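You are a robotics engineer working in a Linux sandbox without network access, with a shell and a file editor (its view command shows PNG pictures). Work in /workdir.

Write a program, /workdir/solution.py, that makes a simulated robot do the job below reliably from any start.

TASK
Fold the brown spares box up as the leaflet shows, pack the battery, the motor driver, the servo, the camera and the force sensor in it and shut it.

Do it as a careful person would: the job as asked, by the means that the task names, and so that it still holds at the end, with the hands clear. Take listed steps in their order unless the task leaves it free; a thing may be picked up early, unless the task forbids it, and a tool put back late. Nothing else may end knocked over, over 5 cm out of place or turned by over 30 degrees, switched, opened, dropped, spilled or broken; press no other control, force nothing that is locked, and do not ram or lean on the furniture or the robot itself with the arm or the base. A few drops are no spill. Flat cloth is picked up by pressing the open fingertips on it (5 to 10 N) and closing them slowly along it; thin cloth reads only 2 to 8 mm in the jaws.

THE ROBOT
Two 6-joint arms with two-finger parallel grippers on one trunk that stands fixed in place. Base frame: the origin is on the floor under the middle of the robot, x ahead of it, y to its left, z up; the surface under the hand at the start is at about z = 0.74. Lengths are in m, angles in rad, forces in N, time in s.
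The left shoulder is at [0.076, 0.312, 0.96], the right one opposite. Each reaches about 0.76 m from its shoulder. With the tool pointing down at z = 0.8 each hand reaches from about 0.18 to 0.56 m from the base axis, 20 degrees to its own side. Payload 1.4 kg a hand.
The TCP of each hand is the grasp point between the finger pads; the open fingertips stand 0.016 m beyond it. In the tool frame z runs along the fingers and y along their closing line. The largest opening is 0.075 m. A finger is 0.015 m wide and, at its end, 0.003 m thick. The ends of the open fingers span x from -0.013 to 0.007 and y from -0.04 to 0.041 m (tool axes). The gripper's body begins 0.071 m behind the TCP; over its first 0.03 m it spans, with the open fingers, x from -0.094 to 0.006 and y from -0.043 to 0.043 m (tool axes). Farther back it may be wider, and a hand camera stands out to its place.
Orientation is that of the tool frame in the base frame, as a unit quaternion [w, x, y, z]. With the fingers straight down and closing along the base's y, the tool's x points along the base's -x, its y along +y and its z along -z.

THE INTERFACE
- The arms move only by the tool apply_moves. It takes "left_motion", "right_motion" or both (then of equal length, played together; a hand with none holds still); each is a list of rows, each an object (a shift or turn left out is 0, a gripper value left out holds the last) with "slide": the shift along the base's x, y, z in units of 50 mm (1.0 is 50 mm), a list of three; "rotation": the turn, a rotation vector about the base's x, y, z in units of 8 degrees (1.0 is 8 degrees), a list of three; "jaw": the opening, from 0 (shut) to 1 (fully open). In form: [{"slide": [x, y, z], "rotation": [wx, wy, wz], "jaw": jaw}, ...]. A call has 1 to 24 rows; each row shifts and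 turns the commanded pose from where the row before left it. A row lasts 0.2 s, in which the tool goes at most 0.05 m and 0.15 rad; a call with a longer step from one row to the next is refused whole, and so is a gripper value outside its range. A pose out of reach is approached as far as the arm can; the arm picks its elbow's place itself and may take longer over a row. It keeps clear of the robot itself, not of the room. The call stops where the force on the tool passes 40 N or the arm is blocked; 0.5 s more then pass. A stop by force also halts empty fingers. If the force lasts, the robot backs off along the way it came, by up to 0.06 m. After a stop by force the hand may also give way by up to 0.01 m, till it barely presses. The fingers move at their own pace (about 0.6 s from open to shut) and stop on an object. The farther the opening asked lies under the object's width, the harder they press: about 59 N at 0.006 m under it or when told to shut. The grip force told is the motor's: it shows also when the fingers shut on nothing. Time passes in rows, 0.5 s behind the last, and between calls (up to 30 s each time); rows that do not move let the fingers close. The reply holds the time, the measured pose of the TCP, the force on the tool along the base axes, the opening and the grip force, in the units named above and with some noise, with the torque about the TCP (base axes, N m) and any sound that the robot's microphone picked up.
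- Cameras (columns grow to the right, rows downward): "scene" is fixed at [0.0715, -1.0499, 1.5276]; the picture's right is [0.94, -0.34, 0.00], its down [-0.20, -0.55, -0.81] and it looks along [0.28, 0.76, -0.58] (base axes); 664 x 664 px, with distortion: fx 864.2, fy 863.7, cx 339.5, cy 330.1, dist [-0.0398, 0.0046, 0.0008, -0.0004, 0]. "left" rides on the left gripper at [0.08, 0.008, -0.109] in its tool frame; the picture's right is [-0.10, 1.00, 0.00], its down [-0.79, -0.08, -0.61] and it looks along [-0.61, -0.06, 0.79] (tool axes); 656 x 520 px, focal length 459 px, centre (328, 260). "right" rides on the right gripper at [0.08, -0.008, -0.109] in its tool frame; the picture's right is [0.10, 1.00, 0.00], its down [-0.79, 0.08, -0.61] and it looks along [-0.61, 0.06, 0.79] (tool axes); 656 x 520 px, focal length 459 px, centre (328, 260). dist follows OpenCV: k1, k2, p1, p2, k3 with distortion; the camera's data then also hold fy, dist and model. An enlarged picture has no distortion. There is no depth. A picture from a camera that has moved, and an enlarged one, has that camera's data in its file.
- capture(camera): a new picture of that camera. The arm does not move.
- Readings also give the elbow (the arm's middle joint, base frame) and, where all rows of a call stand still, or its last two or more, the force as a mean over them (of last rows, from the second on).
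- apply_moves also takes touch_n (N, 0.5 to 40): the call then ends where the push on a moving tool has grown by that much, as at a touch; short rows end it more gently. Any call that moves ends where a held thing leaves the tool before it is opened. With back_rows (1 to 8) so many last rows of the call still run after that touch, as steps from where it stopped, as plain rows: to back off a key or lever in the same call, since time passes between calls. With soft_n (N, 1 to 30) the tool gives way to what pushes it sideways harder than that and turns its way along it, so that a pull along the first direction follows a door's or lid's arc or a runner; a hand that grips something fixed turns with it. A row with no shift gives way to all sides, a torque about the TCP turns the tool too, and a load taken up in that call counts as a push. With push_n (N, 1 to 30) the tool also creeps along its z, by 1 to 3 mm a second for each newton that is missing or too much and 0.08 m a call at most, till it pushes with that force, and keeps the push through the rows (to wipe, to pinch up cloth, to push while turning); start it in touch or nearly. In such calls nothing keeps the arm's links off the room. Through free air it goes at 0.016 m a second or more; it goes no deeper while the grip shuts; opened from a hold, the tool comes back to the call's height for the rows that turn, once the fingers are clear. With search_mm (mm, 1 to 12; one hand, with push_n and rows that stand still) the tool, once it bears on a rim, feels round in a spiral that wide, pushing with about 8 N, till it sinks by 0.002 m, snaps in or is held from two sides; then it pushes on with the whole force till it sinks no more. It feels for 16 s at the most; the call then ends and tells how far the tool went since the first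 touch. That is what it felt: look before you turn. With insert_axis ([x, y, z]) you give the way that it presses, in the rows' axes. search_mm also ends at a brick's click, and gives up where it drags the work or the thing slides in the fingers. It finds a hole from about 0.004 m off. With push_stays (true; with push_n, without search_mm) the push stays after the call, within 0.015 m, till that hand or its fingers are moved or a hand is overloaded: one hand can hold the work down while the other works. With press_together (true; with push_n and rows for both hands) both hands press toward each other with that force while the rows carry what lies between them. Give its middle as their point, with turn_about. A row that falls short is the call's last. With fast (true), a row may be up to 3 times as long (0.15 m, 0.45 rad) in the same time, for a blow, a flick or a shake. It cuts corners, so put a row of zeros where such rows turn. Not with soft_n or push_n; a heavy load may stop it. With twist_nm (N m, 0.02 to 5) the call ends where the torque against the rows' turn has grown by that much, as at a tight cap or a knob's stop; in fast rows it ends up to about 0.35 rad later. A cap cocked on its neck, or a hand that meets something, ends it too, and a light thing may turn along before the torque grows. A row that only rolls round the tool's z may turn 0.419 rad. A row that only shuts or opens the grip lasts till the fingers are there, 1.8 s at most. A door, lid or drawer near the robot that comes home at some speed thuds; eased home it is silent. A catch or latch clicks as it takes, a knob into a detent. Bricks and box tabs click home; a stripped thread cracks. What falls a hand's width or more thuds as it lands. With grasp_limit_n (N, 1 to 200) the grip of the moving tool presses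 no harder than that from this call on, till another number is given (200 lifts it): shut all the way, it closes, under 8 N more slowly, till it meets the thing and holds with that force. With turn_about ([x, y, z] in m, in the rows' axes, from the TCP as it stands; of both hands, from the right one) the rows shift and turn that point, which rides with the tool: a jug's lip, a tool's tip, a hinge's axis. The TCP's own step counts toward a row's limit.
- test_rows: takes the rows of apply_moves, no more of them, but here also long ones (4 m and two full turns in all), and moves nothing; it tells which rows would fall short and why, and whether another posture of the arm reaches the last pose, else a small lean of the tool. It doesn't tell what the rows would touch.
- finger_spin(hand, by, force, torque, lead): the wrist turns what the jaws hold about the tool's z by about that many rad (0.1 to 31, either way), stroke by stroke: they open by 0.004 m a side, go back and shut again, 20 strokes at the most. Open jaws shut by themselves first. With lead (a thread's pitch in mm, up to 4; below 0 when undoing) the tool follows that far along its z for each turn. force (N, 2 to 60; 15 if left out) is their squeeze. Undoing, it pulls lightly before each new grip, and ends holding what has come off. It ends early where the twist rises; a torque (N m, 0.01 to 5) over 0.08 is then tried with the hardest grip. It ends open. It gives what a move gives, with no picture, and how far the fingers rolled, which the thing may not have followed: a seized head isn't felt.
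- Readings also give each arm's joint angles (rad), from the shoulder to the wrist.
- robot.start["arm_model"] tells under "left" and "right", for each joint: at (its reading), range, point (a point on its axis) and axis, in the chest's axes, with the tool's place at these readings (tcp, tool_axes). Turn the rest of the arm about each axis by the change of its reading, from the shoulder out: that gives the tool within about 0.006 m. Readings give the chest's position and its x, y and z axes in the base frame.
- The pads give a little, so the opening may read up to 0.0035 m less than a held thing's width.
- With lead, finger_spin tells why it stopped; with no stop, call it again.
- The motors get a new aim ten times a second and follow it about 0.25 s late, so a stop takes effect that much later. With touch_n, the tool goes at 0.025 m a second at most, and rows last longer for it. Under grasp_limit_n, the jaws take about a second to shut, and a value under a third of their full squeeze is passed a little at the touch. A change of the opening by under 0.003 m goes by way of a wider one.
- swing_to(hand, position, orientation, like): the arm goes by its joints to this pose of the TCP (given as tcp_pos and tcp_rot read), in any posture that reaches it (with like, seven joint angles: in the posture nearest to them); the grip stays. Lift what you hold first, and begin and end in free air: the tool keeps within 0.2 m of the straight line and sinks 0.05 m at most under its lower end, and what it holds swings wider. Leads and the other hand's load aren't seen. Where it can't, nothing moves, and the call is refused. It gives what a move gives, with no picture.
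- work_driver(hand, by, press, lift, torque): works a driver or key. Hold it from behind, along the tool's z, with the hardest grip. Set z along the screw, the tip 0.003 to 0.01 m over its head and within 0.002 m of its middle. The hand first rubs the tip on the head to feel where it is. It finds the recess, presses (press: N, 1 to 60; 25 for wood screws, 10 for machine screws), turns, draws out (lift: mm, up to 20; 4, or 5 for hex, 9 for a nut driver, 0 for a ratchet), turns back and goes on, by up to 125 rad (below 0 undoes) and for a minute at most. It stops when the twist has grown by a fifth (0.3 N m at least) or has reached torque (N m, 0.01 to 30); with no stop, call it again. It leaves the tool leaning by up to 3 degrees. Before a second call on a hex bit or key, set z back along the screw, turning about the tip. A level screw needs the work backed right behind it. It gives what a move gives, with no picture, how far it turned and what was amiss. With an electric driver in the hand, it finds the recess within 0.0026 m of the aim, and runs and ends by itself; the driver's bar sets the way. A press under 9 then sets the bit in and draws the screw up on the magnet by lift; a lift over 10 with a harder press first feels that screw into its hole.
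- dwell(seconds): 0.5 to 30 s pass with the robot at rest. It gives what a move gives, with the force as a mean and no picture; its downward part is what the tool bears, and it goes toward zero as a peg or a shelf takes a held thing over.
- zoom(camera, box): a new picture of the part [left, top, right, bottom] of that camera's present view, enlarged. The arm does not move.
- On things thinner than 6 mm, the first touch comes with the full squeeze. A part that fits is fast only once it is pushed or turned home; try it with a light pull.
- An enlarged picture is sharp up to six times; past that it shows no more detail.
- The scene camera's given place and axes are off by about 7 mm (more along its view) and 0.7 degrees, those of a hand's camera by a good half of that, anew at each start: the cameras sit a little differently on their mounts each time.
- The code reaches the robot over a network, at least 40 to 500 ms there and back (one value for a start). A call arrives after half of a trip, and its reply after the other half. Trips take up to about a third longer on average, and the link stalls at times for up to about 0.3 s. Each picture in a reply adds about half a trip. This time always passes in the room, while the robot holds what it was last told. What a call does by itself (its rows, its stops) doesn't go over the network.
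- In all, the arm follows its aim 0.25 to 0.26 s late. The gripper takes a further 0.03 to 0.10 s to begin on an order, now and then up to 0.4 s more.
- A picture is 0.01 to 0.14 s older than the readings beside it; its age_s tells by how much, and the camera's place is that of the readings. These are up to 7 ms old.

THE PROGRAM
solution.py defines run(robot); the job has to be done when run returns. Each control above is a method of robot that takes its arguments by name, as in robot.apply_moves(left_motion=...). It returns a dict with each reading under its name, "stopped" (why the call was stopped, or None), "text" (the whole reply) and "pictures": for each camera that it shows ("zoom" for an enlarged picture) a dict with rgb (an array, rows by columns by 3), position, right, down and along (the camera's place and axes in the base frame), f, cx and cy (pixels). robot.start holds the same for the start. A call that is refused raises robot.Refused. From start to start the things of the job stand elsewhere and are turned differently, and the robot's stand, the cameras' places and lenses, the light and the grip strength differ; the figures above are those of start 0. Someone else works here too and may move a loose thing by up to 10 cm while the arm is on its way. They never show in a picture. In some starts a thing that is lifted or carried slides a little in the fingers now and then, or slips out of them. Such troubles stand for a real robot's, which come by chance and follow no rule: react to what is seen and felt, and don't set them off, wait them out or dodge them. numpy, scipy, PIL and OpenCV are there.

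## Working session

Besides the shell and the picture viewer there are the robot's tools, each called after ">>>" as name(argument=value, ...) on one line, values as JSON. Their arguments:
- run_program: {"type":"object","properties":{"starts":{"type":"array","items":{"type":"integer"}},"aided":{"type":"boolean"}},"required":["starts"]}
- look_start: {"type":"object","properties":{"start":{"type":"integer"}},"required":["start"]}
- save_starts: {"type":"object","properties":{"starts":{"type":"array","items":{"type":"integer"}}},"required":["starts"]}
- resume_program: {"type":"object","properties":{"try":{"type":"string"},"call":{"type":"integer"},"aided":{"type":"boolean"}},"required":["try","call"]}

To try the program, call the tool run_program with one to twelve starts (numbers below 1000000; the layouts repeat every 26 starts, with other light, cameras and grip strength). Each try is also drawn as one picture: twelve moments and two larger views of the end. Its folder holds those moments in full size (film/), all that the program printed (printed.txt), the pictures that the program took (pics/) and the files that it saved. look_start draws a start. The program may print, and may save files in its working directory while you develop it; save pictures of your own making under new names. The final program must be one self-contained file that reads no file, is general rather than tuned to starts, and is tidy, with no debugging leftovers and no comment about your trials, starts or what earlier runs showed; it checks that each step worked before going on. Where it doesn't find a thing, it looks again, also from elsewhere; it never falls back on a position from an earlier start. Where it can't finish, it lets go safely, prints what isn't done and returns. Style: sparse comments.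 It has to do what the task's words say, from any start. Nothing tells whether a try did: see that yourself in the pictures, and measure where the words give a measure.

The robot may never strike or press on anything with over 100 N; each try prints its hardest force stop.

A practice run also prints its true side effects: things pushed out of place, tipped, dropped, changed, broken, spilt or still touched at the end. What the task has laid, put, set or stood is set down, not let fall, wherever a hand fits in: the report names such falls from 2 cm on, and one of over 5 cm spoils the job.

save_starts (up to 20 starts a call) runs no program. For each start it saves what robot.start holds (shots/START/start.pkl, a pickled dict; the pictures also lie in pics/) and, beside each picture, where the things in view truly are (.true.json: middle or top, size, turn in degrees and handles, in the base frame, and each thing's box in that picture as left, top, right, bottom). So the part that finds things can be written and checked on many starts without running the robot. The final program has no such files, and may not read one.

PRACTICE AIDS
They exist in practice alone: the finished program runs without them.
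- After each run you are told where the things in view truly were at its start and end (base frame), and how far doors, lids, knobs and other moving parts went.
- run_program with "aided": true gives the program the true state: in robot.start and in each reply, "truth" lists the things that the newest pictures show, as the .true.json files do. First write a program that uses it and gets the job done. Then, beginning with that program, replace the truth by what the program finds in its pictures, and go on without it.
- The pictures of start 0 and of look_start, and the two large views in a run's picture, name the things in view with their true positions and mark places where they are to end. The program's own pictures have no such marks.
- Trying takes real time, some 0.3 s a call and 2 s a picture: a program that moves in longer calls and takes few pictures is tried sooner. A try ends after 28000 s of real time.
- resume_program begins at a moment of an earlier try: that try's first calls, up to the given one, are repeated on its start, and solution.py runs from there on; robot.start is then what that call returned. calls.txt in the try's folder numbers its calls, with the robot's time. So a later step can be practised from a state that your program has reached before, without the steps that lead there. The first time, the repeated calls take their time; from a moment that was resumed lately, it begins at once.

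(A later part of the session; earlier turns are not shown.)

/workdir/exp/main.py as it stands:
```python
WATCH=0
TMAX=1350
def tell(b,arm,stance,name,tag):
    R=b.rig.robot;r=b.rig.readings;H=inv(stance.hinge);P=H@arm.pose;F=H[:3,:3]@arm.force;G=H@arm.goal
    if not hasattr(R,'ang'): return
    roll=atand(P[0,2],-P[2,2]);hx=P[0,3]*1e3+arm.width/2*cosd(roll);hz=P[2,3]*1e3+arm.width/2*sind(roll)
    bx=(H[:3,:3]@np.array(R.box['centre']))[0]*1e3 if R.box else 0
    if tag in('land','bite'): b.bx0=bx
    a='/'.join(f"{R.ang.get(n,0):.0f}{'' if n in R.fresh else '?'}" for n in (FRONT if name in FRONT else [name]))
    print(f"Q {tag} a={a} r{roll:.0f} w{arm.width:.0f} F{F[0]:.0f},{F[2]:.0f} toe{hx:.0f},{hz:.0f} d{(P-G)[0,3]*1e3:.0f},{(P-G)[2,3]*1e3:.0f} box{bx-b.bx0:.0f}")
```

```bash
cd /workdir && wc -l src/*.py exp/main.py exp/rec.py && cat src/g_fold.py
```

```text
   121 src/a_geom.py
   107 src/b_view.py
   340 src/c_box.py
   159 src/c_parts.py
   269 src/d_arm.py
   274 src/e_bench.py
   155 src/f_move.py
   505 src/g_fold.py
   194 src/h_job.py
    10 exp/main.py
    89 exp/rec.py
  2223 total
# Folding.

BACK = ("back wall", "lid", "flap")
FRONT_HOLDS = [(abs(x) / 5 + y / 4, x, y) for x in (-30, 0, 30) for y in (42, 55)]


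def spot(names, angles, radius, off=0.0):
    """A place on the last of a chain of panels, or off its outer face, in the frame of the first crease."""
    lengths, slopes = [*(PANELS[name].width for name in names[:-1]), radius], np.cumsum(angles)
    return lengths @ cosd(slopes) + off * sind(slopes[-1]), lengths @ sind(slopes) - off * cosd(slopes[-1])


class Stance:
    """A hand with its jaws across a crease. Places are in mm in the crease's frame; a positive lean is inward."""

    def __init__(self, box, arm, name, along, flip, sway):
        self.box, self.arm, self.name, self.along = box, arm, name, -along * np.sign(flip)
        self.grip = rx(sway) @ rz(flip) @ DOWN
        self.cost, self.flip = 0.25 * abs(sway) + 0.06 * abs(along), flip
        self.renew()

    def renew(self):
        self.hinge = self.box.hinge(self.name)
        return self

    def at(self, x, z, lean, beside=0.0):
        return self.hinge @ mm(x, self.along, z) @ ry(-lean) @ mm(beside) @ self.grip

    def finger(self):
        """Where the outer fingertip has got to."""
        tip = inv(self.hinge) @ self.arm.pose
        return (tip[:3, 3] * 1000 + tip[:3, 1] * np.sign(tip[0, 1]) * self.arm.width / 2)[::2]


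class Sweep:
    """The outer finger leads a raised edge up with its pad, on which it hardly slides, and pushes the panel over with its tip."""

    def __init__(self, stance, lean, width, start, centre):
        self.stance, self.arm, self.lean, self.width, self.start, self.centre = stance, stance.arm, lean, width, start, centre
        self.cost, self.off = stance.cost - lean / 3, np.interp(start, (10, 45), (9, 16))

    def at(self, angle, off=0.0, above=0.0):
        """The opening and the pose for that angle of the panel."""
        depth = np.interp(angle, (45, 90), (min(1 + self.width * sind(self.start), 12), 12))
        opening = 75 if above else np.interp(angle, (50, 95), (75, 24))
        x = self.centre[0] + (self.width - depth * (angle > 90)) * cosd(angle) + 1.5 * sind(angle) + off
        z = self.centre[1] + self.width * sind(angle) - depth * sind(max(angle, 90)) + 1.5 + above
        return opening, self.stance.at(x, z, np.interp(angle, (85, 125), (-4, self.lean)), -opening / 2)

    def way(self, end):
        return [self.at(self.start, self.off, 30), self.at(self.start), self.at(90), self.at(end), self.at(90, 40, 35)]

    def push(self, angle, newtons):
        return newtons * self.stance.hinge[:3, :3] @ (-sind(max(angle, 90)), 0, cosd(max(angle, 90)))

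    def reached(self):
        x, z = self.stance.finger()
        return 90 - atand(x - self.centre[0], z - self.centre[1])

    def move(self, angle, newtons=0.0, behind=0.0):
        opening, pose = self.at(angle)
        return self.arm.jaw(opening).to(pose, speed=0.049, push=self.push(angle - behind, newtons))

    def rise(self):
        arm, (opening, beside) = self.arm, self.at(self.start, self.off)
        arm.jaw(opening).land(beside)
        self.move(self.start, np.interp(self.start, (25, 45), (7, 2))).wait(2)
        for angle in np.linspace(self.start, 95, 2 + int((95 - self.start) / 7))[1:]:
            arm.push = self.push(90, max(np.interp(angle, (35, 60), (7, 2)), np.interp(angle - self.start, (0, 45), (2, 6))))
            opening, pose = self.at(angle)
            arm.jaw(opening).step(pose)
        arm.go()

    def over(self, end):
        """The soft wrist lags sideways, so each step starts from where the tip has got to."""
        for _ in range(7):
            angle = min(end, max(self.reached(), 85) + 24)
            self.move(angle, 7, 6).go()
            if self.reached() > end - 9:
                break


class Folder(Mover):
    def nearer(self, end):
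        """The hand on the side of the lid (1) or of the front wall (-1)."""
        return self.left if end * self.box.pose[1, 1] > 0 else self.right

    def stances(self, name, arms, sways, places=None):
        places = places or ((14,) if "wall" in name else (0, -25, 25) if "wing" in name else (0, -25, 25, -50, 50))
        stances = [Stance(self.box, arm, name, *rest) for arm in arms for rest in itertools.product(places, (90, -90), sways)]
        return sorted(stances, key=lambda stance: stance.cost)

    def bear(self, arm, newtons):
        """Presses down until the reading shows about that force."""
        (arm if arm.push.any() else arm.press(0.6 * newtons)).go()
        for _ in range(4):
            lack = newtons - arm.force[2]
            if -7 < lack < 4:
                break
            more = np.clip(0.7 * lack - arm.push[2], 0.3 * newtons, 1.5 * newtons) / -arm.push[2]
            arm.to(arm.goal, speed=0.05, push=more * arm.push).go()

    def holds(self, spots):
        """Cost, hand, place and opening for the ways to pin the blank at one of the spots. No place means staying put."""
        styles = [*((0.2 * abs(lean), 75, ry(lean)) for lean in (0, -15, 15, -30, 30)), (4, 0, rx(0)), (12, 0, rx(20)), (12, 0, rx(-20))]
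        for arm, (cost, x, y) in itertools.product(self.arms, spots):
            point = (self.box.pose @ mm(x, y))[:3, 3]
            if arm.push.any() and np.linalg.norm(point - arm.goal[:3, 3]) < 0.025:
                yield -25, arm, None, arm.opening
            for yaw, (extra, opening, lean) in itertools.product(range(0, 360, 30), styles):
                yield cost + extra - 60 * arm.side * point[1], arm, mm(x, y, 3) @ rz(yaw) @ lean @ DOWN, opening

    def hold_for(self, ways, spots, later=()):
        """Picks one of the ways (cost, hand, openings and poses), pins the blank with the other hand and returns the way's number."""
        def swept(worker):
            for number, (cost, arm, way) in enumerate(ways):
                if arm is worker and all(self.possible(arm, pose, opening, other=False) for opening, pose in way):
                    yield cost, np.concatenate([arm.balls(arm.believed(pose), opening) for opening, pose in way]), number

        beside = {self.rig.other(worker): list(itertools.islice(swept(worker), 14)) for worker in self.arms}
        standing, least, best = self.standing(later), np.inf, None
        for cost, arm, place, opening in sorted(self.holds(spots), key=lambda hold: hold[0]):
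            rivals = [way for way in beside[arm] if cost + way[0] < least]
            pose = arm.goal if place is None else self.box.pose @ place
            if rivals and self.over_bench(pose, opening) and arm.slack(pose) > 2:
                bulk = arm.balls(arm.believed(pose), opening)
                bulk = np.r_[bulk, bulk[-16:] + (0, 0, 0.04, 0)]
                total, number = min((cost + extra + 2000 * max(0, 0.034 - apart(bulk, balls)), number) for extra, balls, number in rivals)
                if total < least and all(self.possible(arm, mm(z=z) @ pose, opening + 10, False, standing) for z in (0, 40)):
                    least, best = total, (number, arm, place, opening)
                    near = min(apart(bulk, balls) for _, balls, n in rivals if n == number)
        if best is None:
            raise OutOfReach("the hands cannot both reach the blank")
        number, holder, place, opening = best
        print('hold', holder.name, number, f'{near:.3f} {ways[number][0]:.0f} {least:.0f}', opening if place is not None else None)
        if place is not None:
            for arm in self.arms:
                self.let_go(arm)
            self.confirm(self.travel(holder.jaw(opening), mm(z=40) @ self.box.pose @ place))
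            self.bear(holder.land(self.box.pose @ place), 22)
        return number

    def drag_grip(self, arm, end, places):
        standing = self.standing()
        for _, x, y, yaw, lean in sorted((abs(lean) + 0.1 * np.hypot(x, y - places[0]), x, y, yaw, lean) for x, y, yaw, lean
                                         in itertools.product((0, -45, 45), places, range(0, 360, 30), (0, -15, 15, -30, 30))):
            grip = mm(x, y, 3) @ rz(yaw) @ ry(lean) @ DOWN
            poses = [mm(z=z) @ pose @ grip for pose in (self.box.pose, end) for z in (0, 40)]
            if all(self.over_bench(pose, 75) and arm.slack(pose) > 6 and self.possible(arm, pose, 75) for pose in poses):
                if self.possible(arm, poses[0], 85, cloud=standing):
                    return grip
        return None

    def drag(self, goal):
        """Slides the blank toward the goal under lightly pressed fingertips; turning it takes both hands."""
        box, off = self.box, gap(self.box.pose, goal)
        for arm in self.arms:
            self.let_go(arm)
        teams = [{self.nearer(1): (240, 275, 210), self.nearer(-1): (-45, -20)}] * int(abs(off[5]) > 0.07)
        for team, share in itertools.product(teams + [{arm: (60, 0, 120, 200)} for arm in self.arms], (1, 0.5)):
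            end = nudged(box.pose, share * off * (1, 1, 0, 0, 0, len(team) - 1))
            grips = {arm: self.drag_grip(arm, end, places) for arm, places in team.items()}
            if all(grip is not None for grip in grips.values()):
                break
        else:
            raise Failed("the blank is out of reach")
        for arm, grip in grips.items():
            self.confirm(self.travel(arm.jaw(75), mm(z=40) @ box.pose @ grip, end @ grip))
            arm.land(box.pose @ grip).press(7).go()
        self.lost = True
        aims = {arm: end @ inv(box.pose) @ arm.pose for arm in team}
        for _ in range(3):
            for arm, grip in grips.items():
                lag = gap(arm.pose, aims[arm])[:2]
                arm.to(end @ grip, speed=0.08, push=arm.push + np.r_[200 * lag / max(1, np.linalg.norm(lag) / 0.012), 0])
            self.rig.play()
            lags = np.array([gap(arm.pose, aims[arm])[:2] for arm in team])
            box.pose = shift(*-lags.mean(0)) @ end
            if np.abs(lags).max() < 0.006:
                break
        for arm in team:
            here = shift(*gap(arm.goal, arm.pose)[:2]) @ arm.goal
            arm.to(here).to(self.within_reach(arm, mm(z=90) @ here))
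        self.look(arm, 0.03, 8)

    def prying_stance(self, name, tried):
        """The stance in which the hand can roll farthest, and how far."""
        width, best = PANELS[name].width, (-np.inf, None, None)
        for stance in self.stances(name, self.arms, (0, -8, 8, -16, 16)):
            arm, above = stance.arm, stance.at(width - 32, 28, -4)
            if best[0] < 39 - stance.cost and self.possible(arm, above, 75):
                for lean in range(4, 37, 4):
                    rolled = stance.at(width - 70, 1.5, lean, 36)
                    if not self.possible(arm, rolled, 75):
                        break
                    merit = lean - stance.cost + min(15, arm.slack(above), arm.slack(rolled)) / 5 - 5 * tried.count(arm)
                    best = max(best, (merit, stance, lean), key=lambda entry: entry[0])
        if best[1] is None:
            raise OutOfReach(f"the {name} is out of reach")
        return best[1:]

    def pry(self, name, tried):
        """Lifts a flat panel's edge: one finger holds the blank down, the other bites the edge, the hand rolls."""
        for arm in self.arms:
            self.let_go(arm)
        width, (stance, lean) = PANELS[name].width, self.prying_stance(name, tried)
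        arm, force, dip = stance.arm, 22 if self.box.angle[name] > 4 else 30, (3.5, 5, 2.5)[len(tried) % 3]
        tried.append(arm)
        self.confirm(self.travel(arm.jaw(75), stance.at(width - 32, 28, -4), stance.at(width - 70, 1.5, lean, 36)))
        self.bear(arm.land(stance.renew().at(width - 32, 0.5, -dip)), 23)
        arm.jaw(width + 4).step(stance.at(width - 32, 0, 1 - dip)).wait(2).go(grasp_limit_n=14)
        heel, behind = width - 32 - arm.width / 2, arm.width - width
        print('Q pry', name, arm.name, force, lean, round(self.box.angle[name]))
        tell(self, arm, stance, name, 'bite')
        arm.jaw(width - 12, 1)
        for roll in np.linspace(0, lean, 7)[1:]:
            span = np.sqrt(width ** 2 - (behind * sind(roll)) ** 2) + behind * cosd(roll)
            arm.step(stance.at(heel, 1 - roll / 16, roll, span / 2))
        with contextlib.suppress(Stopped):
            arm.go(grasp_limit_n=force)
        slipped = "wing" in name and arm.width < width - 11
        self.box.expect(name, (2 if slipped else 13) + self.box.angle[name] / 2, 6)
        tell(self, arm, stance, name, 'roll')
        now = inv(stance.hinge) @ arm.pose
        lean = atand(now[0, 2], -now[2, 2])
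        heel, arm.push = now[0, 3] * 1000 - arm.width / 2 * cosd(lean), np.array([0, 0, -6.0])
        for opening, roll in zip(np.minimum(np.linspace(arm.width + 8, 84, 5), 75), np.linspace(lean, 16, 6)[1:]):
            arm.jaw(opening).step(stance.at(heel, 2.5, roll, opening / 2 - 1))
        arm.to(stance.at(heel, 18, 13, 37.5), self.within_reach(arm, stance.at(heel + 42, 38, 0))).go(grasp_limit_n=200)
        self.look(arm, 0.025, 6)
        tell(self, arm, stance, name, f'rest {self.box.angle[name]:.0f}')

    def sweep(self, name, arms, end, spots, width, start, centre=(0, 0)):
        """Pins the blank with one hand and sweeps a raised panel upright with the other."""
        stances = self.stances(name, arms, (0, -8, 8, -16, 16))
        sweeps = sorted((Sweep(stance, lean, width, min(start, 85), centre) for stance in stances for lean in (-4, -16)), key=lambda s: s.cost)
        sweep = sweeps[self.hold_for([(sweep.cost, sweep.arm, sweep.way(end)) for sweep in sweeps], spots, {name: end})]
        self.confirm(self.travel(sweep.arm.jaw(75), sweep.way(end)[0][1]))
        sweep.stance.renew()
        print('Q sweep', name, sweep.arm.name, round(start), sweep.lean)
        tell(self, sweep.arm, sweep.stance, name, 'land')
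        sweep.rise()
        tell(self, sweep.arm, sweep.stance, name, 'mid 95')
        return sweep

    def crease(self, name, angle, newtons):
        """Folds a side wall, wing or flap well past upright, so that it stays up when it has sprung back."""
        box, rest = self.box, 0.55 * angle
        rows = (0, -55, 55) if "side" in name else (185, 155) if name == "flap" else (185, 155, 110, 55)
        spots = [(0.1 * abs(y - rows[0]), x, y) for x in (-55, -20, 20, 55) for y in rows]
        sweep = self.sweep(name, self.arms, angle, spots, PANELS[name].width, box.angle[name])
        for ear in NAMES:
            if PANELS[ear].parent == name:
                box.expect(ear, -1, 4)
        if "wing" in name:
            # So far from the hand that pins it, the blank may have turned.
            box.expect(name, 82, 12)
            self.look(sweep.arm)
            sweep.stance.renew()
        risen = "wing" not in name or box.angle[name] > 55
< truncated lines 274-279 >
...p.arm, sweep.stance, name, f'press 1')
            sweep.move(angle - 5, 4), sweep.move(120, 1)
        sweep.arm.to(sweep.at(95, 4 + 36 * cosd(rest))[1], speed=0.049).to(mm(z=20) @ sweep.at(95, 18 + 36 * cosd(rest))[1])
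        self.look(sweep.arm.jaw(75).to(sweep.way(angle)[-1][1]), 0.02, 5)
        tell(self, sweep.arm, sweep.stance, name, f'rest {box.angle[name]:.0f}')

    def fold_ear(self, name, short, seconds):
        """Leads the ear round with one finger until it is that short of its side wall, which the other finger backs."""
        box, end, side = self.box, 1 if "back" in name else -1, PANELS[name].parent
        arm, slope, start = self.nearer(end), box.angle[side], min(box.angle[name], 90) - 36
        bow = [(7 + 38 * cosd(a), 42 * sind(a)) for a in (start, *np.linspace(start + 25, 110, 5))] + [(-26, 33, 1)]

        def place(lean, flip, sway, out, inward, backing=9, slope=slope):
            opening = max(0, inward + backing)
            x, z = spot([side], [slope], 28, -inward)
            hinge = box.pose @ mm(y=end * (83.3 + out)) @ inv(box.pose) @ box.hinge(side)
            return opening, hinge @ mm(x, 0, z) @ ry(max(0, out) / 4 - lean) @ mm(opening / 2) @ rx(sway) @ rz(flip) @ DOWN

        def lead(way):
            for (before, last), (opening, pose) in zip(way, way[1:]):
                arm.jaw((before + opening) / 2).step(blend(last, pose, 0.5)).jaw(opening).step(pose)
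            return arm

        # A finger's slanting flank may face the ear only if the hand sways well away from it.
        away = end * (1 if "left" in name else -1)
        styles = sorted((0.5 * abs(lean) + abs(sway - 26), slope - 90 + lean, flip * away, sway * away) for lean in (0, 8, 16, 24, -8)
                        for flip, sways in ((90, (27, 33)), (-90, (26, 20, 32, 10))) for sway in sways)
        points = ((35, bow[0]), (0, bow[0]), (0, bow[-1]), (0, (-28, 0)))
        ways = [(cost, arm, [(40, mm(z=z) @ place(*style, *point)[1]) for z, point in points]) for cost, *style in styles]
        _, *style = styles[self.hold_for(ways, [(0.05 * y, x, -end * y) for x in (-35, 0, 35) for y in (30, 115, 160)])]
        round_about = [place(*style, *point) for point in bow]
        self.travel(arm.jaw(0), mm(z=35) @ round_about[0][1]).jaw(round_about[0][0]).to(round_about[0][1], speed=0.12).go()
        box.expect(name, 92 - short, 8)
        lead(round_about).go()
        arm.jaw(short and short + 6).to(place(*style, -28, short + 6, 0)[1]).wait(int(seconds / ROW)).go(grasp_limit_n=12)
        lead([(arm.width, arm.goal), *(place(*style, *point[:2], 2, 87) for point in bow[:-4:-1])])
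        arm.to(self.within_reach(arm, mm(z=50) @ arm.goal)).go(grasp_limit_n=200)

    def curl_front(self, angle):
        """Creases the inner wall over, then takes it between the fingers and starts the front wall up by it."""
        box, arm = self.box, self.nearer(-1)
        now = [box.angle[name] for name in FRONT]
        top, edge = spot(FRONT[:1], now[:1], 48), spot(FRONT, now, 46)
        x, z = np.subtract(edge, top)
        sweep = self.sweep("front wall", [arm], now[0] + angle, FRONT_HOLDS, np.hypot(x, z), atand(z, x), top)
        sweep.over(now[0] + angle)
        stance = sweep.stance
        tell(self, arm, stance, "front wall", f'over {angle:.0f}')
        for name, angle in zip(FRONT, (24, 15, 50)):
            box.expect(name, angle, 10)
        arm.to(stance.at(top[0] - 7, top[1] + 35, 12), speed=0.06).jaw(0, 3).go()
        for angle in np.linspace(now[0], 60, 4)[1:]:
            push = 3 * stance.hinge[:3, :3] @ (-sind(angle), 0, cosd(angle))
            arm.to(self.within_reach(arm, stance.at(48 * cosd(angle) - 7, 48 * sind(angle) + 35, 12)), speed=0.049, push=push)
        arm.wait(2).go()
        arm.to(stance.at(34, 62, 4), speed=0.06).jaw(75, 2).to(self.within_reach(arm, stance.at(15, 100, -8)))
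        self.look(arm)

    def roll_front(self):
        """Raises the front wall with one finger behind it, the other reaching over the bent inner wall."""
        box, arm = self.box, self.nearer(-1)
        now = [box.angle[name] for name in FRONT]
        (x, z), start = np.max([spot(FRONT[:1], now[:1], 48), spot(FRONT, now, 46)], axis=0), now[0] - 12
        above, stances = (x + 12, z + 5, -40, -37.5), self.stances("front wall", [arm], (0, -10, 10), (66,))
        ways = [(stance.cost, arm, [(60, stance.at(*place)) for place in (above, (38, 8, -46, -37.5), (3, 43, -56, -30), (-20, 40, 0))]
                 + [(10, self.on_ridge(stance))]) for stance in stances]
        stance = stances[self.hold_for(ways, FRONT_HOLDS)]
        self.confirm(self.travel(arm.jaw(75), stance.at(*above)))
        turn = stance.renew().hinge[:3, :3]
        for name, angle in zip(FRONT, (48, 45, 45)):
            box.expect(name, angle, 10)
        arm.to(stance.at(x + 12, 37 * sind(start) + 14, -46, -37.5), speed=0.09)
        for angle, lean in zip(np.linspace(start, 90, 5), (-46, -46, -47, -51, -56)):
            push = 3 * (angle > start) * turn @ (-sind(angle), 0, cosd(angle))
            arm.to(stance.at(*spot(FRONT[:1], [angle], max(39, 25 + angle / 5), 3), lean, -37.5), speed=0.049, push=push).go()
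        for z in (43, 45, 47):
            for newtons in (4.5, 6):
                if stance.finger()[0] > 6:
                    arm.to(stance.at(3, z, -56, -37.5), speed=0.049, push=newtons * turn @ (-1, 0, 0.5)).wait(1).go()
            arm.jaw(42).to(stance.at(3, z, -56, -21), speed=0.049, push=-3 * turn[:, 0]).go(grasp_limit_n=12)
            if arm.width < 45:
                return self.tuck_front(stance)
            arm.jaw(75).to(stance.at(3, z + 2, -56, -37.5), speed=0.049, push=4.5 * turn @ (-1, 0, 0.5)).go()
        raise Stopped("the jaws catch the inner wall's edge")

    def on_ridge(self, stance):
        """Astride the front wall and swayed so far that the gripper's rail lies on the wall top."""
        return Stance(self.box, stance.arm, stance.name, abs(stance.along), stance.flip, -25 * np.sign(stance.flip)).at(-2, 8, 1)

    def tuck_front(self, stance):
        """Works the inner wall down over the ears, easing off to let them slip forward, until the tabs click home."""
        arm, clicks, outward, last, stuck = stance.arm, self.rig.clicks, stance.hinge[:3, 0], 0, 1
        for _ in range(18):
            x, _, z = (inv(stance.hinge) @ arm.pose)[:3, 3] * 1000
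            dip = np.degrees(np.arcsin(np.clip((51 - z) / 36, -1, 1)))
            if arm.width > arm.opening + 4:
                arm.jaw(75, 3).go()
                raise Stopped("the jaws catch the inner wall's edge")
            if dip > 35:
                break
            stuck += z > last - 1.5
            if z <= last - 1.5:
                opening, last = 9 + 34 * cosd(dip + 14), z
                arm.jaw(opening).to(stance.at(3, min(z - 11, 40), 0, -opening / 2), speed=0.04, push=(0, 0, -5)).go()
            elif stuck % 2:
                # A front wall that leans in bars the side walls' way, so it is drawn back under load.
                arm.to(stance.at(x + 9, z - 7, 0), speed=0.015, push=3 * outward + (0, 0, -4)).go()
                last = np.inf
            else:
                arm.jaw(47).to(stance.at(3, 40, -40, -23.5), speed=0.08, push=-2 * outward).go(grasp_limit_n=200)
                last = np.inf
        else:
            raise Stopped("the inner wall sticks on the ears")
        for _ in range(3):
            # The fingertip strokes downward as it closes, which draws the wall top over.
            for x in np.arange(-6.5, 4 - min(arm.opening, 32), -3.2)[::-1]:
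                z = 49.5 - np.sqrt((46 + x / 3) ** 2 - (x + 7) ** 2)
                arm.to(stance.at(x, z, 1, 1.5 - x / 2), speed=0.04, push=(0, 0, -8)).jaw(3 - x, 1)
            arm.wait(1).go()
            arm.contact = RAIL
            for newtons in (0, 12, 20, 27):
                if self.rig.clicks < clicks + 2 and arm.force[2] < 29 and arm.width < 16:
                    arm.to(self.on_ridge(stance), speed=0.05, push=(0, 0, -newtons)).wait(1).go()
            arm.to(stance.at(-2, 10, 0)).go()
            arm.contact = TIP
            if self.rig.clicks > clicks:
                break
            arm.jaw(28).to(stance.at(-10, 24, 0)).go()
        if self.rig.clicks > clicks:
            self.box.lock()
        arm.jaw(30, 1).to(stance.at(-3.5, 18, 0)).wait(1).jaw(75).to(stance.at(-20, 24, 0))
        arm.to(self.within_reach(arm, stance.at(-15, 95, 0))).go()
        self.let_go(self.rig.other(arm))
        self.park(self.rig.other(arm))
        self.look(arm)

    def raise_back(self):
        """Swings the back wall up by the flap, keeping the lid taut so that only the lower crease gives."""
        box, arm = self.box, self.nearer(1)

        def on_flap():
            now = [box.angle[name] for name in BACK]
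            lean = np.clip(sum(now) - 90, -20, 15)
            return *spot(BACK, (*now[:2], lean + 90 - sum(now[:2])), 20), lean

        def raised(angle):
            lean = min(angle, angle / 10 + 18) - 20
            return *spot(BACK, (angle, 4, lean + 86 - angle), 20 + angle / 40), lean

        stances = self.stances("back wall", [arm], (0, -10, 10, -20, 20, -30, 30))
        ways = [(stance.cost, arm, [(20, stance.at(*place)) for place in (on_flap(), *map(raised, (50, 75, 93)))]) for stance in stances]
        spots = [(abs(x) / 5 - y / 4, x, y) for x in (-30, 0, 30) for y in (0, -18, -36)]
        stance = stances[self.hold_for(ways, spots, {"back wall": 90, "lid": 8, "flap": 10})]
        self.confirm(self.travel(arm.jaw(75), mm(z=45) @ stance.renew().at(*on_flap())))
        arm.jaw(50).to(stance.renew().at(*on_flap()), speed=0.1).jaw(0, 3).go()
        angles = np.arange(93, box.angle["back wall"] + box.angle["lid"] + 3, -12)[::-1]
        for name, angle in zip(BACK, (36, 0, 37)):
            box.expect(name, angle, 8)
        for angle in angles:
            arm.to(stance.at(*raised(angle)), speed=0.09, push=4 * stance.hinge[:3, :3] @ (cosd(angle), 0, sind(angle))).go()
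        self.rig.rest(1)
        arm.to(*(stance.at(*raised(angle)) for angle in (78, 60)), stance.at(*on_flap())).jaw(75, 3).go()
        arm.to(self.within_reach(arm, mm(z=50) @ arm.goal)).go()
        self.let_go(self.rig.other(arm))

    def stance_for(self, name, arm, places, opening):
        for stance in self.stances(name, [arm], (0, -10, 10, -20, 20)):
            if all(self.possible(arm, stance.at(*place), opening) for place in places):
                return stance
        raise OutOfReach("the lid is out of reach")

    def shut(self):
        """One hand stops the box while the other brings the lid over and stays astride its crease."""
        box, now = self.box, [self.box.angle[name] for name in BACK[:2]]
        coming = [(*spot(BACK[:2], now, radius, off), -45) for radius, off in ((170, 35), (55, 14))]
        pushing = [(opening, (*spot(BACK[:2], np.maximum(angles, now), 53 + angles[1] / 10, 3), -45, opening / 2))
                   for *angles, opening in ((50, 4, 20), (70, 8, 45), (90, 12, 62), (90, 32, 62), (90, 48, 62))]
        if sum(now) > 120:
            coming, pushing = [(10, 125, -38), (10, 100, -38)], [(62, (12, 55, -38, -31))]
        front = self.stance_for("front wall", self.nearer(-1), [(5, 0, -42), (30, 97, 0), (-34, 65, -36), (-28, 133, 0)], 0)
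        back = self.stance_for("back wall", self.nearer(1), [*coming, pushing[-1][1], (-3, 35, -16, -31)], 62)
        stop, arm, forward = front.arm, back.arm, front.hinge[:3, 0]
        self.travel(arm.jaw(0), back.at(*coming[0])).go()
        self.confirm(self.travel(stop.jaw(75), front.at(45, 90, -25)))
        front.renew(), back.renew()
        self.bear(stop.jaw(0).to(front.at(30, 40, -42)).land(front.at(5, -0.5, -42)), 16)
        box.expect("back wall", 86, 2)
        box.expect("lid", 71, 5)
        box.expect("flap", box.angle["flap"], 4)
        arm.to(back.at(*coming[1])).go()
        for opening, place in pushing:
            arm.jaw(opening).to(back.at(*place), speed=0.06, push=2 * forward).go()
        arm.to(back.at(-2, 36, -38, -31), speed=0.05, push=2 * forward).go()
        arm.to(back.at(-2, 35, -15, -31), speed=0.05, push=2 * forward + (0, 0, -3)).wait(3).go()
        arm.to(back.at(-1, 35, -38, -31), speed=0.05, push=forward + (0, 0, -2)).go()
        self.look(stop.to(front.at(14, 10, -42), front.at(48, 45, -30), front.at(40, 130, -25)))
        if self.lost or box.angle["back wall"] + box.angle["lid"] < 146:
            raise Stopped("the lid would not come down")
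        self.tuck_flap(front.renew(), back.renew())

    def tuck_flap(self, front, back):
        """Creases the flap by its edge, then takes the lid's corner between the fingers and leads the flap in."""
        box, arm, stay, forward = self.box, front.arm, back.arm, front.hinge[:3, 0]
        lid, flap = box.angle["lid"] + box.angle["back wall"] - 87, min(box.angle["flap"], 62)

        def at_edge(lid, flap, off=0):
            x, z = spot(BACK, (87, lid, flap), 40)
            return front.at(off - 168 - x, z - 9, min(0, 20 - 0.42 * flap))

        def astride(lid, flap, above, off=2):
            (x, z), (flap_x, flap_z) = spot(BACK[:2], (87, lid), 137, above), spot(BACK, (87, lid, flap), 21, off)
            arm.jaw(np.hypot(flap_x - x, flap_z - z))
            return front.at(-173 - (x + flap_x) / 2, (z + flap_z) / 2, atand(flap_z - z, x - flap_x))

        def lean_on(pose, newtons, down=0.0):
            stay.to(stay.goal, push=(1 + newtons / 3) * forward + (0, 0, -2))
            arm.to(pose, speed=0.05, push=-newtons * (forward + (0, 0, down))).go()

        arm.to(at_edge(lid, flap, 14)).go()
        box.expect("flap", 62, 15)
        for *angles, newtons in ((lid, flap, 0), ((lid + 72) / 2, (flap + 80) / 2, 1.5), (72, 85, 3), (72, 110, 4), (71, 135, 5)):
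            lean_on(at_edge(*angles), newtons)
        stay.wait(5).to(stay.goal, push=forward + (0, 0, -2))
        arm.wait(4).to(at_edge(72, 85, 5), at_edge(70, 55, 10), front.at(15, 130, -15)).go()
        arm.to(mm(z=20) @ astride(lid, 62, 8, 12)).to(astride(lid, 62, 8, 12)).go()
        box.expect("lid", 71, 8)
        for *place, newtons in ((lid, 62, 7, 0), (71, 88, 6, 3), (71, 116, 4, 5), (77, 116, 2, 5), (84, 106, 2, 5)):
            lean_on(astride(*place), newtons, 0.4)
        if height(arm.pose) > height(arm.goal) + 9:
            raise Stopped("the flap sits on the front wall")
        stay.to(stay.goal, push=forward + (0, 0, -2))
        for lid, opening, lean in ((84, 45, -20), (87, 60, -10), (92.5, 60, -10)):
            x, z = spot(BACK[:2], (87, lid), 137, 2)
            arm.jaw(opening).to(front.at(-173 - x, z, lean, opening / 2), speed=0.05, push=(0, 0, -3)).go()
        stay.to(back.at(8, 60, -38, -31), back.at(25, 110, -30)).go()
        box.expect("lid", 91, 6)
        box.expect("flap", 88, 2)
        self.look(arm.jaw(75).to(self.within_reach(arm, front.at(20, 140, -15))))
```

```bash
cd /workdir && cat src/h_job.py && cat exp/main.py
```

```text
# The job.

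class Job(Folder):
    def lay_out(self):
        """Takes the bench to reach as far as the things on it, and picks the blank's working place."""
        blank, parts = self.box.cloud(), np.array([part.pose[:3, 3] for part in self.parts])
        low, high = np.r_[blank, parts].min(0), np.r_[blank, parts].max(0)
        self.blocks = [np.array([(low[0] + 0.12, -2, 0), (2, low[1] - 0.08, 0.98)]), np.array([(-1, max(high[1] + 0.13, 0.55), 0), (2, 2, 2)])]
        self.spots = np.array([(x, y, TABLE) for x in np.arange(max(self.edge + 0.05, 0.26), 0.61, 0.02)
                               for y in np.arange(low[1] + 0.005, max(high[1], 0.48), 0.02) if x < blank[:, 0].max() - 0.03 or y > 0.36])
        facing, x = np.sign(self.box.pose[1, 1]), max(self.edge + 0.086, 0.38)
        least = low[1] + (0.29 if facing > 0 else 0.4)

        def cost(y):
            self.site = on_table(x, y, 90 - 90 * facing)
            return 300 * abs(y - 0.03 * facing) + 1500 * max(0, least - y) + np.clip(-600 * self.room(parts), 0, 12).sum()

        cost(min(np.arange(-0.03, 0.085, 0.01), key=cost))
        print('site', self.edge, self.site[:2, 3] * 1000, self.room(parts) * 1000, parts[:, :2].ravel() * 1000)

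    def nearest_first(self, kind):
        return [f"left {kind}", f"right {kind}"][::round(self.site[0, 0])]

    def site_for(self, name):
        """The working place for a crease: one on the robot's side has to lie over the bench, one on the far side in reach."""
        beyond = (self.site @ PANELS[name].hinge)[0, 3] - self.site[0, 3]
        x = max(self.edge + 0.138, 0.385) if beyond < 0 else np.clip(self.edge + 0.08, 0.375, 0.43)
        return shift(x - self.site[0, 3]) @ self.site if abs(beyond) > 0.05 else self.site

    def room(self, points):
        """By how much a part at each point would be clear of the work on the blank and of its way there."""
        outline = np.r_[RIM[::3], GRID[::5]]
        work = apply(self.site, np.r_[outline, [(x, -0.215, 0) for x in (-0.02, 0.02)]])
        first = self.site_for(self.nearest_first("side")[0])
        way = np.concatenate([apply(blend(self.box.pose, first, share), outline) for share in (0.25, 0.5, 0.75, 1)])
        return np.min([np.linalg.norm(points[:, None] - cloud, axis=2).min(1) - margin for cloud, margin in ((work, 0.07), (way, 0.04))], axis=0)

    def make_room(self, allowed):
        """Sets parts that lie in the way aside."""
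        for part in self.parts:
            def better_spots():
                here, others = part.pose[:3, 3], np.array([other.pose[:3, 3] for other in self.parts if other is not part])
                room = np.minimum(self.room(self.spots), np.linalg.norm(self.spots[:, None] - others, axis=2).min(1) - 0.08)
                reach = np.hypot(self.spots[:, 0] - 0.06, self.spots[:, 1] - 0.3 * np.sign(here[1]))
                costs = np.linalg.norm(self.spots - here, axis=1) - 12 * np.minimum(room, 0.015) + 5 * np.maximum(reach - 0.5, 0)
                now = self.room(here[None])[0]
                return [self.spots[i] for i in np.argsort(costs)[:3] if now < -allowed and room[i] > now + 0.018 and reach[i] < 0.58]

            def step(attempt):
                self.move(part, [(2 * i, shift(*spot) @ rz(yaw)) for i, spot in enumerate(spots) for yaw in range(0, 360, 30)])
                spots.clear()

            spots = better_spots()
            self.insist(f"the {part.name} would not be set aside", lambda: not spots, step, crease=None)

    def insist(self, complaint, done, step, tries=5, crease="base"):
        """Repeats a step until it has worked, with the blank at the working place for a crease, if one is named."""
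        cramped, nudges = False, itertools.cycle((-0.012, 0, 0.015))
        for attempt in range(tries):
            try:
                if done():
                    return
                if crease and cramped:
                    self.drag(shift(next(nudges), -0.4 * self.site[1, 3]) @ self.site_for(crease))
                elif crease:
                    self.settle(crease)
                cramped = False
                step(attempt)
            except Stopped as e:
                print('STOPPED', e)
                self.back_off()
            except OutOfReach as e:
                print('REACH', e)
                cramped = True
        if not done():
            raise Failed(complaint)

    def settle(self, name):
        site, hinge = self.site_for(name), PANELS[name].hinge

        def placed():
            self.measured()
            off = np.maximum(np.abs(gap(self.box.pose, site)), np.abs(gap(self.box.pose @ hinge, site @ hinge)))
            return np.all(off[[0, 1, 5]] < (0.028, 0.038, 0.15)) and self.box.pose[0, 3] > min(site[0, 3], self.edge + 0.08) - 0.018

        self.make_room(0.035)
        self.insist("the blank would not slide into place", placed, lambda attempt: self.drag(site), 8, None)

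    def lift_edge(self, name):
        chain, tried = FRONT if name in FRONT else [name], []

        def raised():
            self.measured(chain[0]), self.measured(name)
            angles = [self.box.angle[link] for link in chain]
            return sum(angles) > 45 or spot(chain, angles, PANELS[name].width)[1] > 7.8

        self.insist(f"the {name} would not lift", raised, lambda attempt: self.pry(name, tried), 10, name)

    def stand_up(self, name, least, angle):
        presses = []

        def step(attempt):
            self.lift_edge(name)
            presses.append(self.box.angle[name] > 45)
            self.crease(name, angle + 2 * sum(presses), 12 if "side" in name else 7)

        self.lift_edge(name)
        self.insist(f"the {name} would not stay up", lambda: self.measured(name) > least - 2 * sum(presses), step, 7)

    def fold_front(self, attempt):
        def curled():
            return self.measured("front wall") > 14 and self.measured("inner wall") + self.box.angle["wall top"] > 50

        def curl(attempt):
            self.lift_edge("inner wall")
            self.curl_front(128 + 4 * attempt)

        self.insist("the inner wall would not bend over", curled, curl, 4)
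        self.roll_front()

    def turn_in(self, name):
        least, short = (86, 0) if "back" in name else (64, 19)
        self.insist(f"the {name} would not stay in", lambda: self.box.angle[name] > 45 and self.measured(name) > least,
                    lambda attempt: self.fold_ear(name, short, 1.5 + attempt))

    def prepare(self):
        self.survey()
        self.lay_out()
        self.make_room(0.005)

    def fold_tray(self):
        for name in self.nearest_first("side"):
            self.stand_up(name, 72, 142)
        for name in (*FRONT_EARS, "right back ear", "left back ear"):
            self.turn_in(name)
        self.insist("the inner wall's tabs would not go home", lambda: self.box.locked, self.fold_front)

    def fold_lid(self):
        self.site = shift(y=-np.clip(self.site[1, 3] * self.site[1, 1] + 0.01, 0, 0.07) * self.site[1, 1]) @ self.site
        for name in self.nearest_first("wing")[::-1]:
            self.stand_up(name, 90, 170)
        self.stand_up("flap", 52, 120)
        for name in ("left wing", "right wing", "left back ear", "right back ear"):
            self.box.expect(name, self.box.angle[name], 0.1)
        self.insist("the back wall would not rise", lambda: self.measured("back wall") > 28, lambda attempt: self.raise_back(), tries=4)

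    def fill(self):
        for name in BACK:
            self.box.expect(name, self.box.angle[name], 0.5)
        for part in self.parts:
            self.insist(f"the {part.name} would not go in", lambda: part.packed, lambda attempt: self.pack(part), 7, None)

    def is_shut(self):
        """Whether a fresh picture shows the lid down, with none of the parts in sight and no card sticking out."""
        box = self.box
        if self.measured("back wall") + self.measured("lid") < 170:
            return False
        view = self.look(self.face(apply(box.pose, (0, -0.04, 0.048)), 120, [], across=box.pose[:3, 1]))
        print('shut?', box.mismatch(view), [part.name for part in view.parts])
        if self.lost or box.mismatch(view) > 0.6 or any(self.inside(part) for part in view.parts):
            for name, angle in zip(BACK, (60, 50, 55)):
                box.expect(name, angle, 30)
            self.measured("back wall"), self.measured("lid")
            return False
        return box.angle["back wall"] + box.angle["lid"] > 174

    def close(self):
        self.insist("the lid would not shut", self.is_shut, lambda attempt: self.shut(), crease=None)

    def retire(self):
        for arm in self.arms:
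            if arm.load:
                free = self.spots[self.room(self.spots) > -0.02]
                spots = free[np.argsort(np.linalg.norm(free - arm.pose[:3, 3], axis=1))[:6]]
                self.put(arm, [(0, shift(*spot) @ rz(yaw)) for spot in spots for yaw in range(0, 360, 30)], False)
            self.let_go(arm)
        for arm in self.arms:
            self.park(arm).go()


def run(robot):
    job = Job(robot)
    steps = [("find the blank and the parts", job.prepare), ("fold the tray", job.fold_tray), ("fold the lid", job.fold_lid),
             ("pack the parts", job.fill), ("shut the box", job.close)]
    try:
        while steps:
            steps[0][1]()
            steps.pop(0)
        print("The box is folded, packed and shut.")
    except (Failed, robot.Refused) as trouble:
        print(f"Stopped, as {trouble}. Not done: {', '.join(name for name, _ in steps)}.")
        job.back_off()
    with contextlib.suppress(Failed, robot.Refused):
        job.retire()
WATCH=0
TMAX=1350
def tell(b,arm,stance,name,tag):
    R=b.rig.robot;r=b.rig.readings;H=inv(stance.hinge);P=H@arm.pose;F=H[:3,:3]@arm.force;G=H@arm.goal
    if not hasattr(R,'ang'): return
    roll=atand(P[0,2],-P[2,2]);hx=P[0,3]*1e3+arm.width/2*cosd(roll);hz=P[2,3]*1e3+arm.width/2*sind(roll)
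    bx=(H[:3,:3]@np.array(R.box['centre']))[0]*1e3 if R.box else 0
    if tag in('land','bite'): b.bx0=bx
    a='/'.join(f"{R.ang.get(n,0):.0f}{'' if n in R.fresh else '?'}" for n in (FRONT if name in FRONT else [name]))
    print(f"Q {tag} a={a} r{roll:.0f} w{arm.width:.0f} F{F[0]:.0f},{F[2]:.0f} toe{hx:.0f},{hz:.0f} d{(P-G)[0,3]*1e3:.0f},{(P-G)[2,3]*1e3:.0f} box{bx-b.bx0:.0f}")
```

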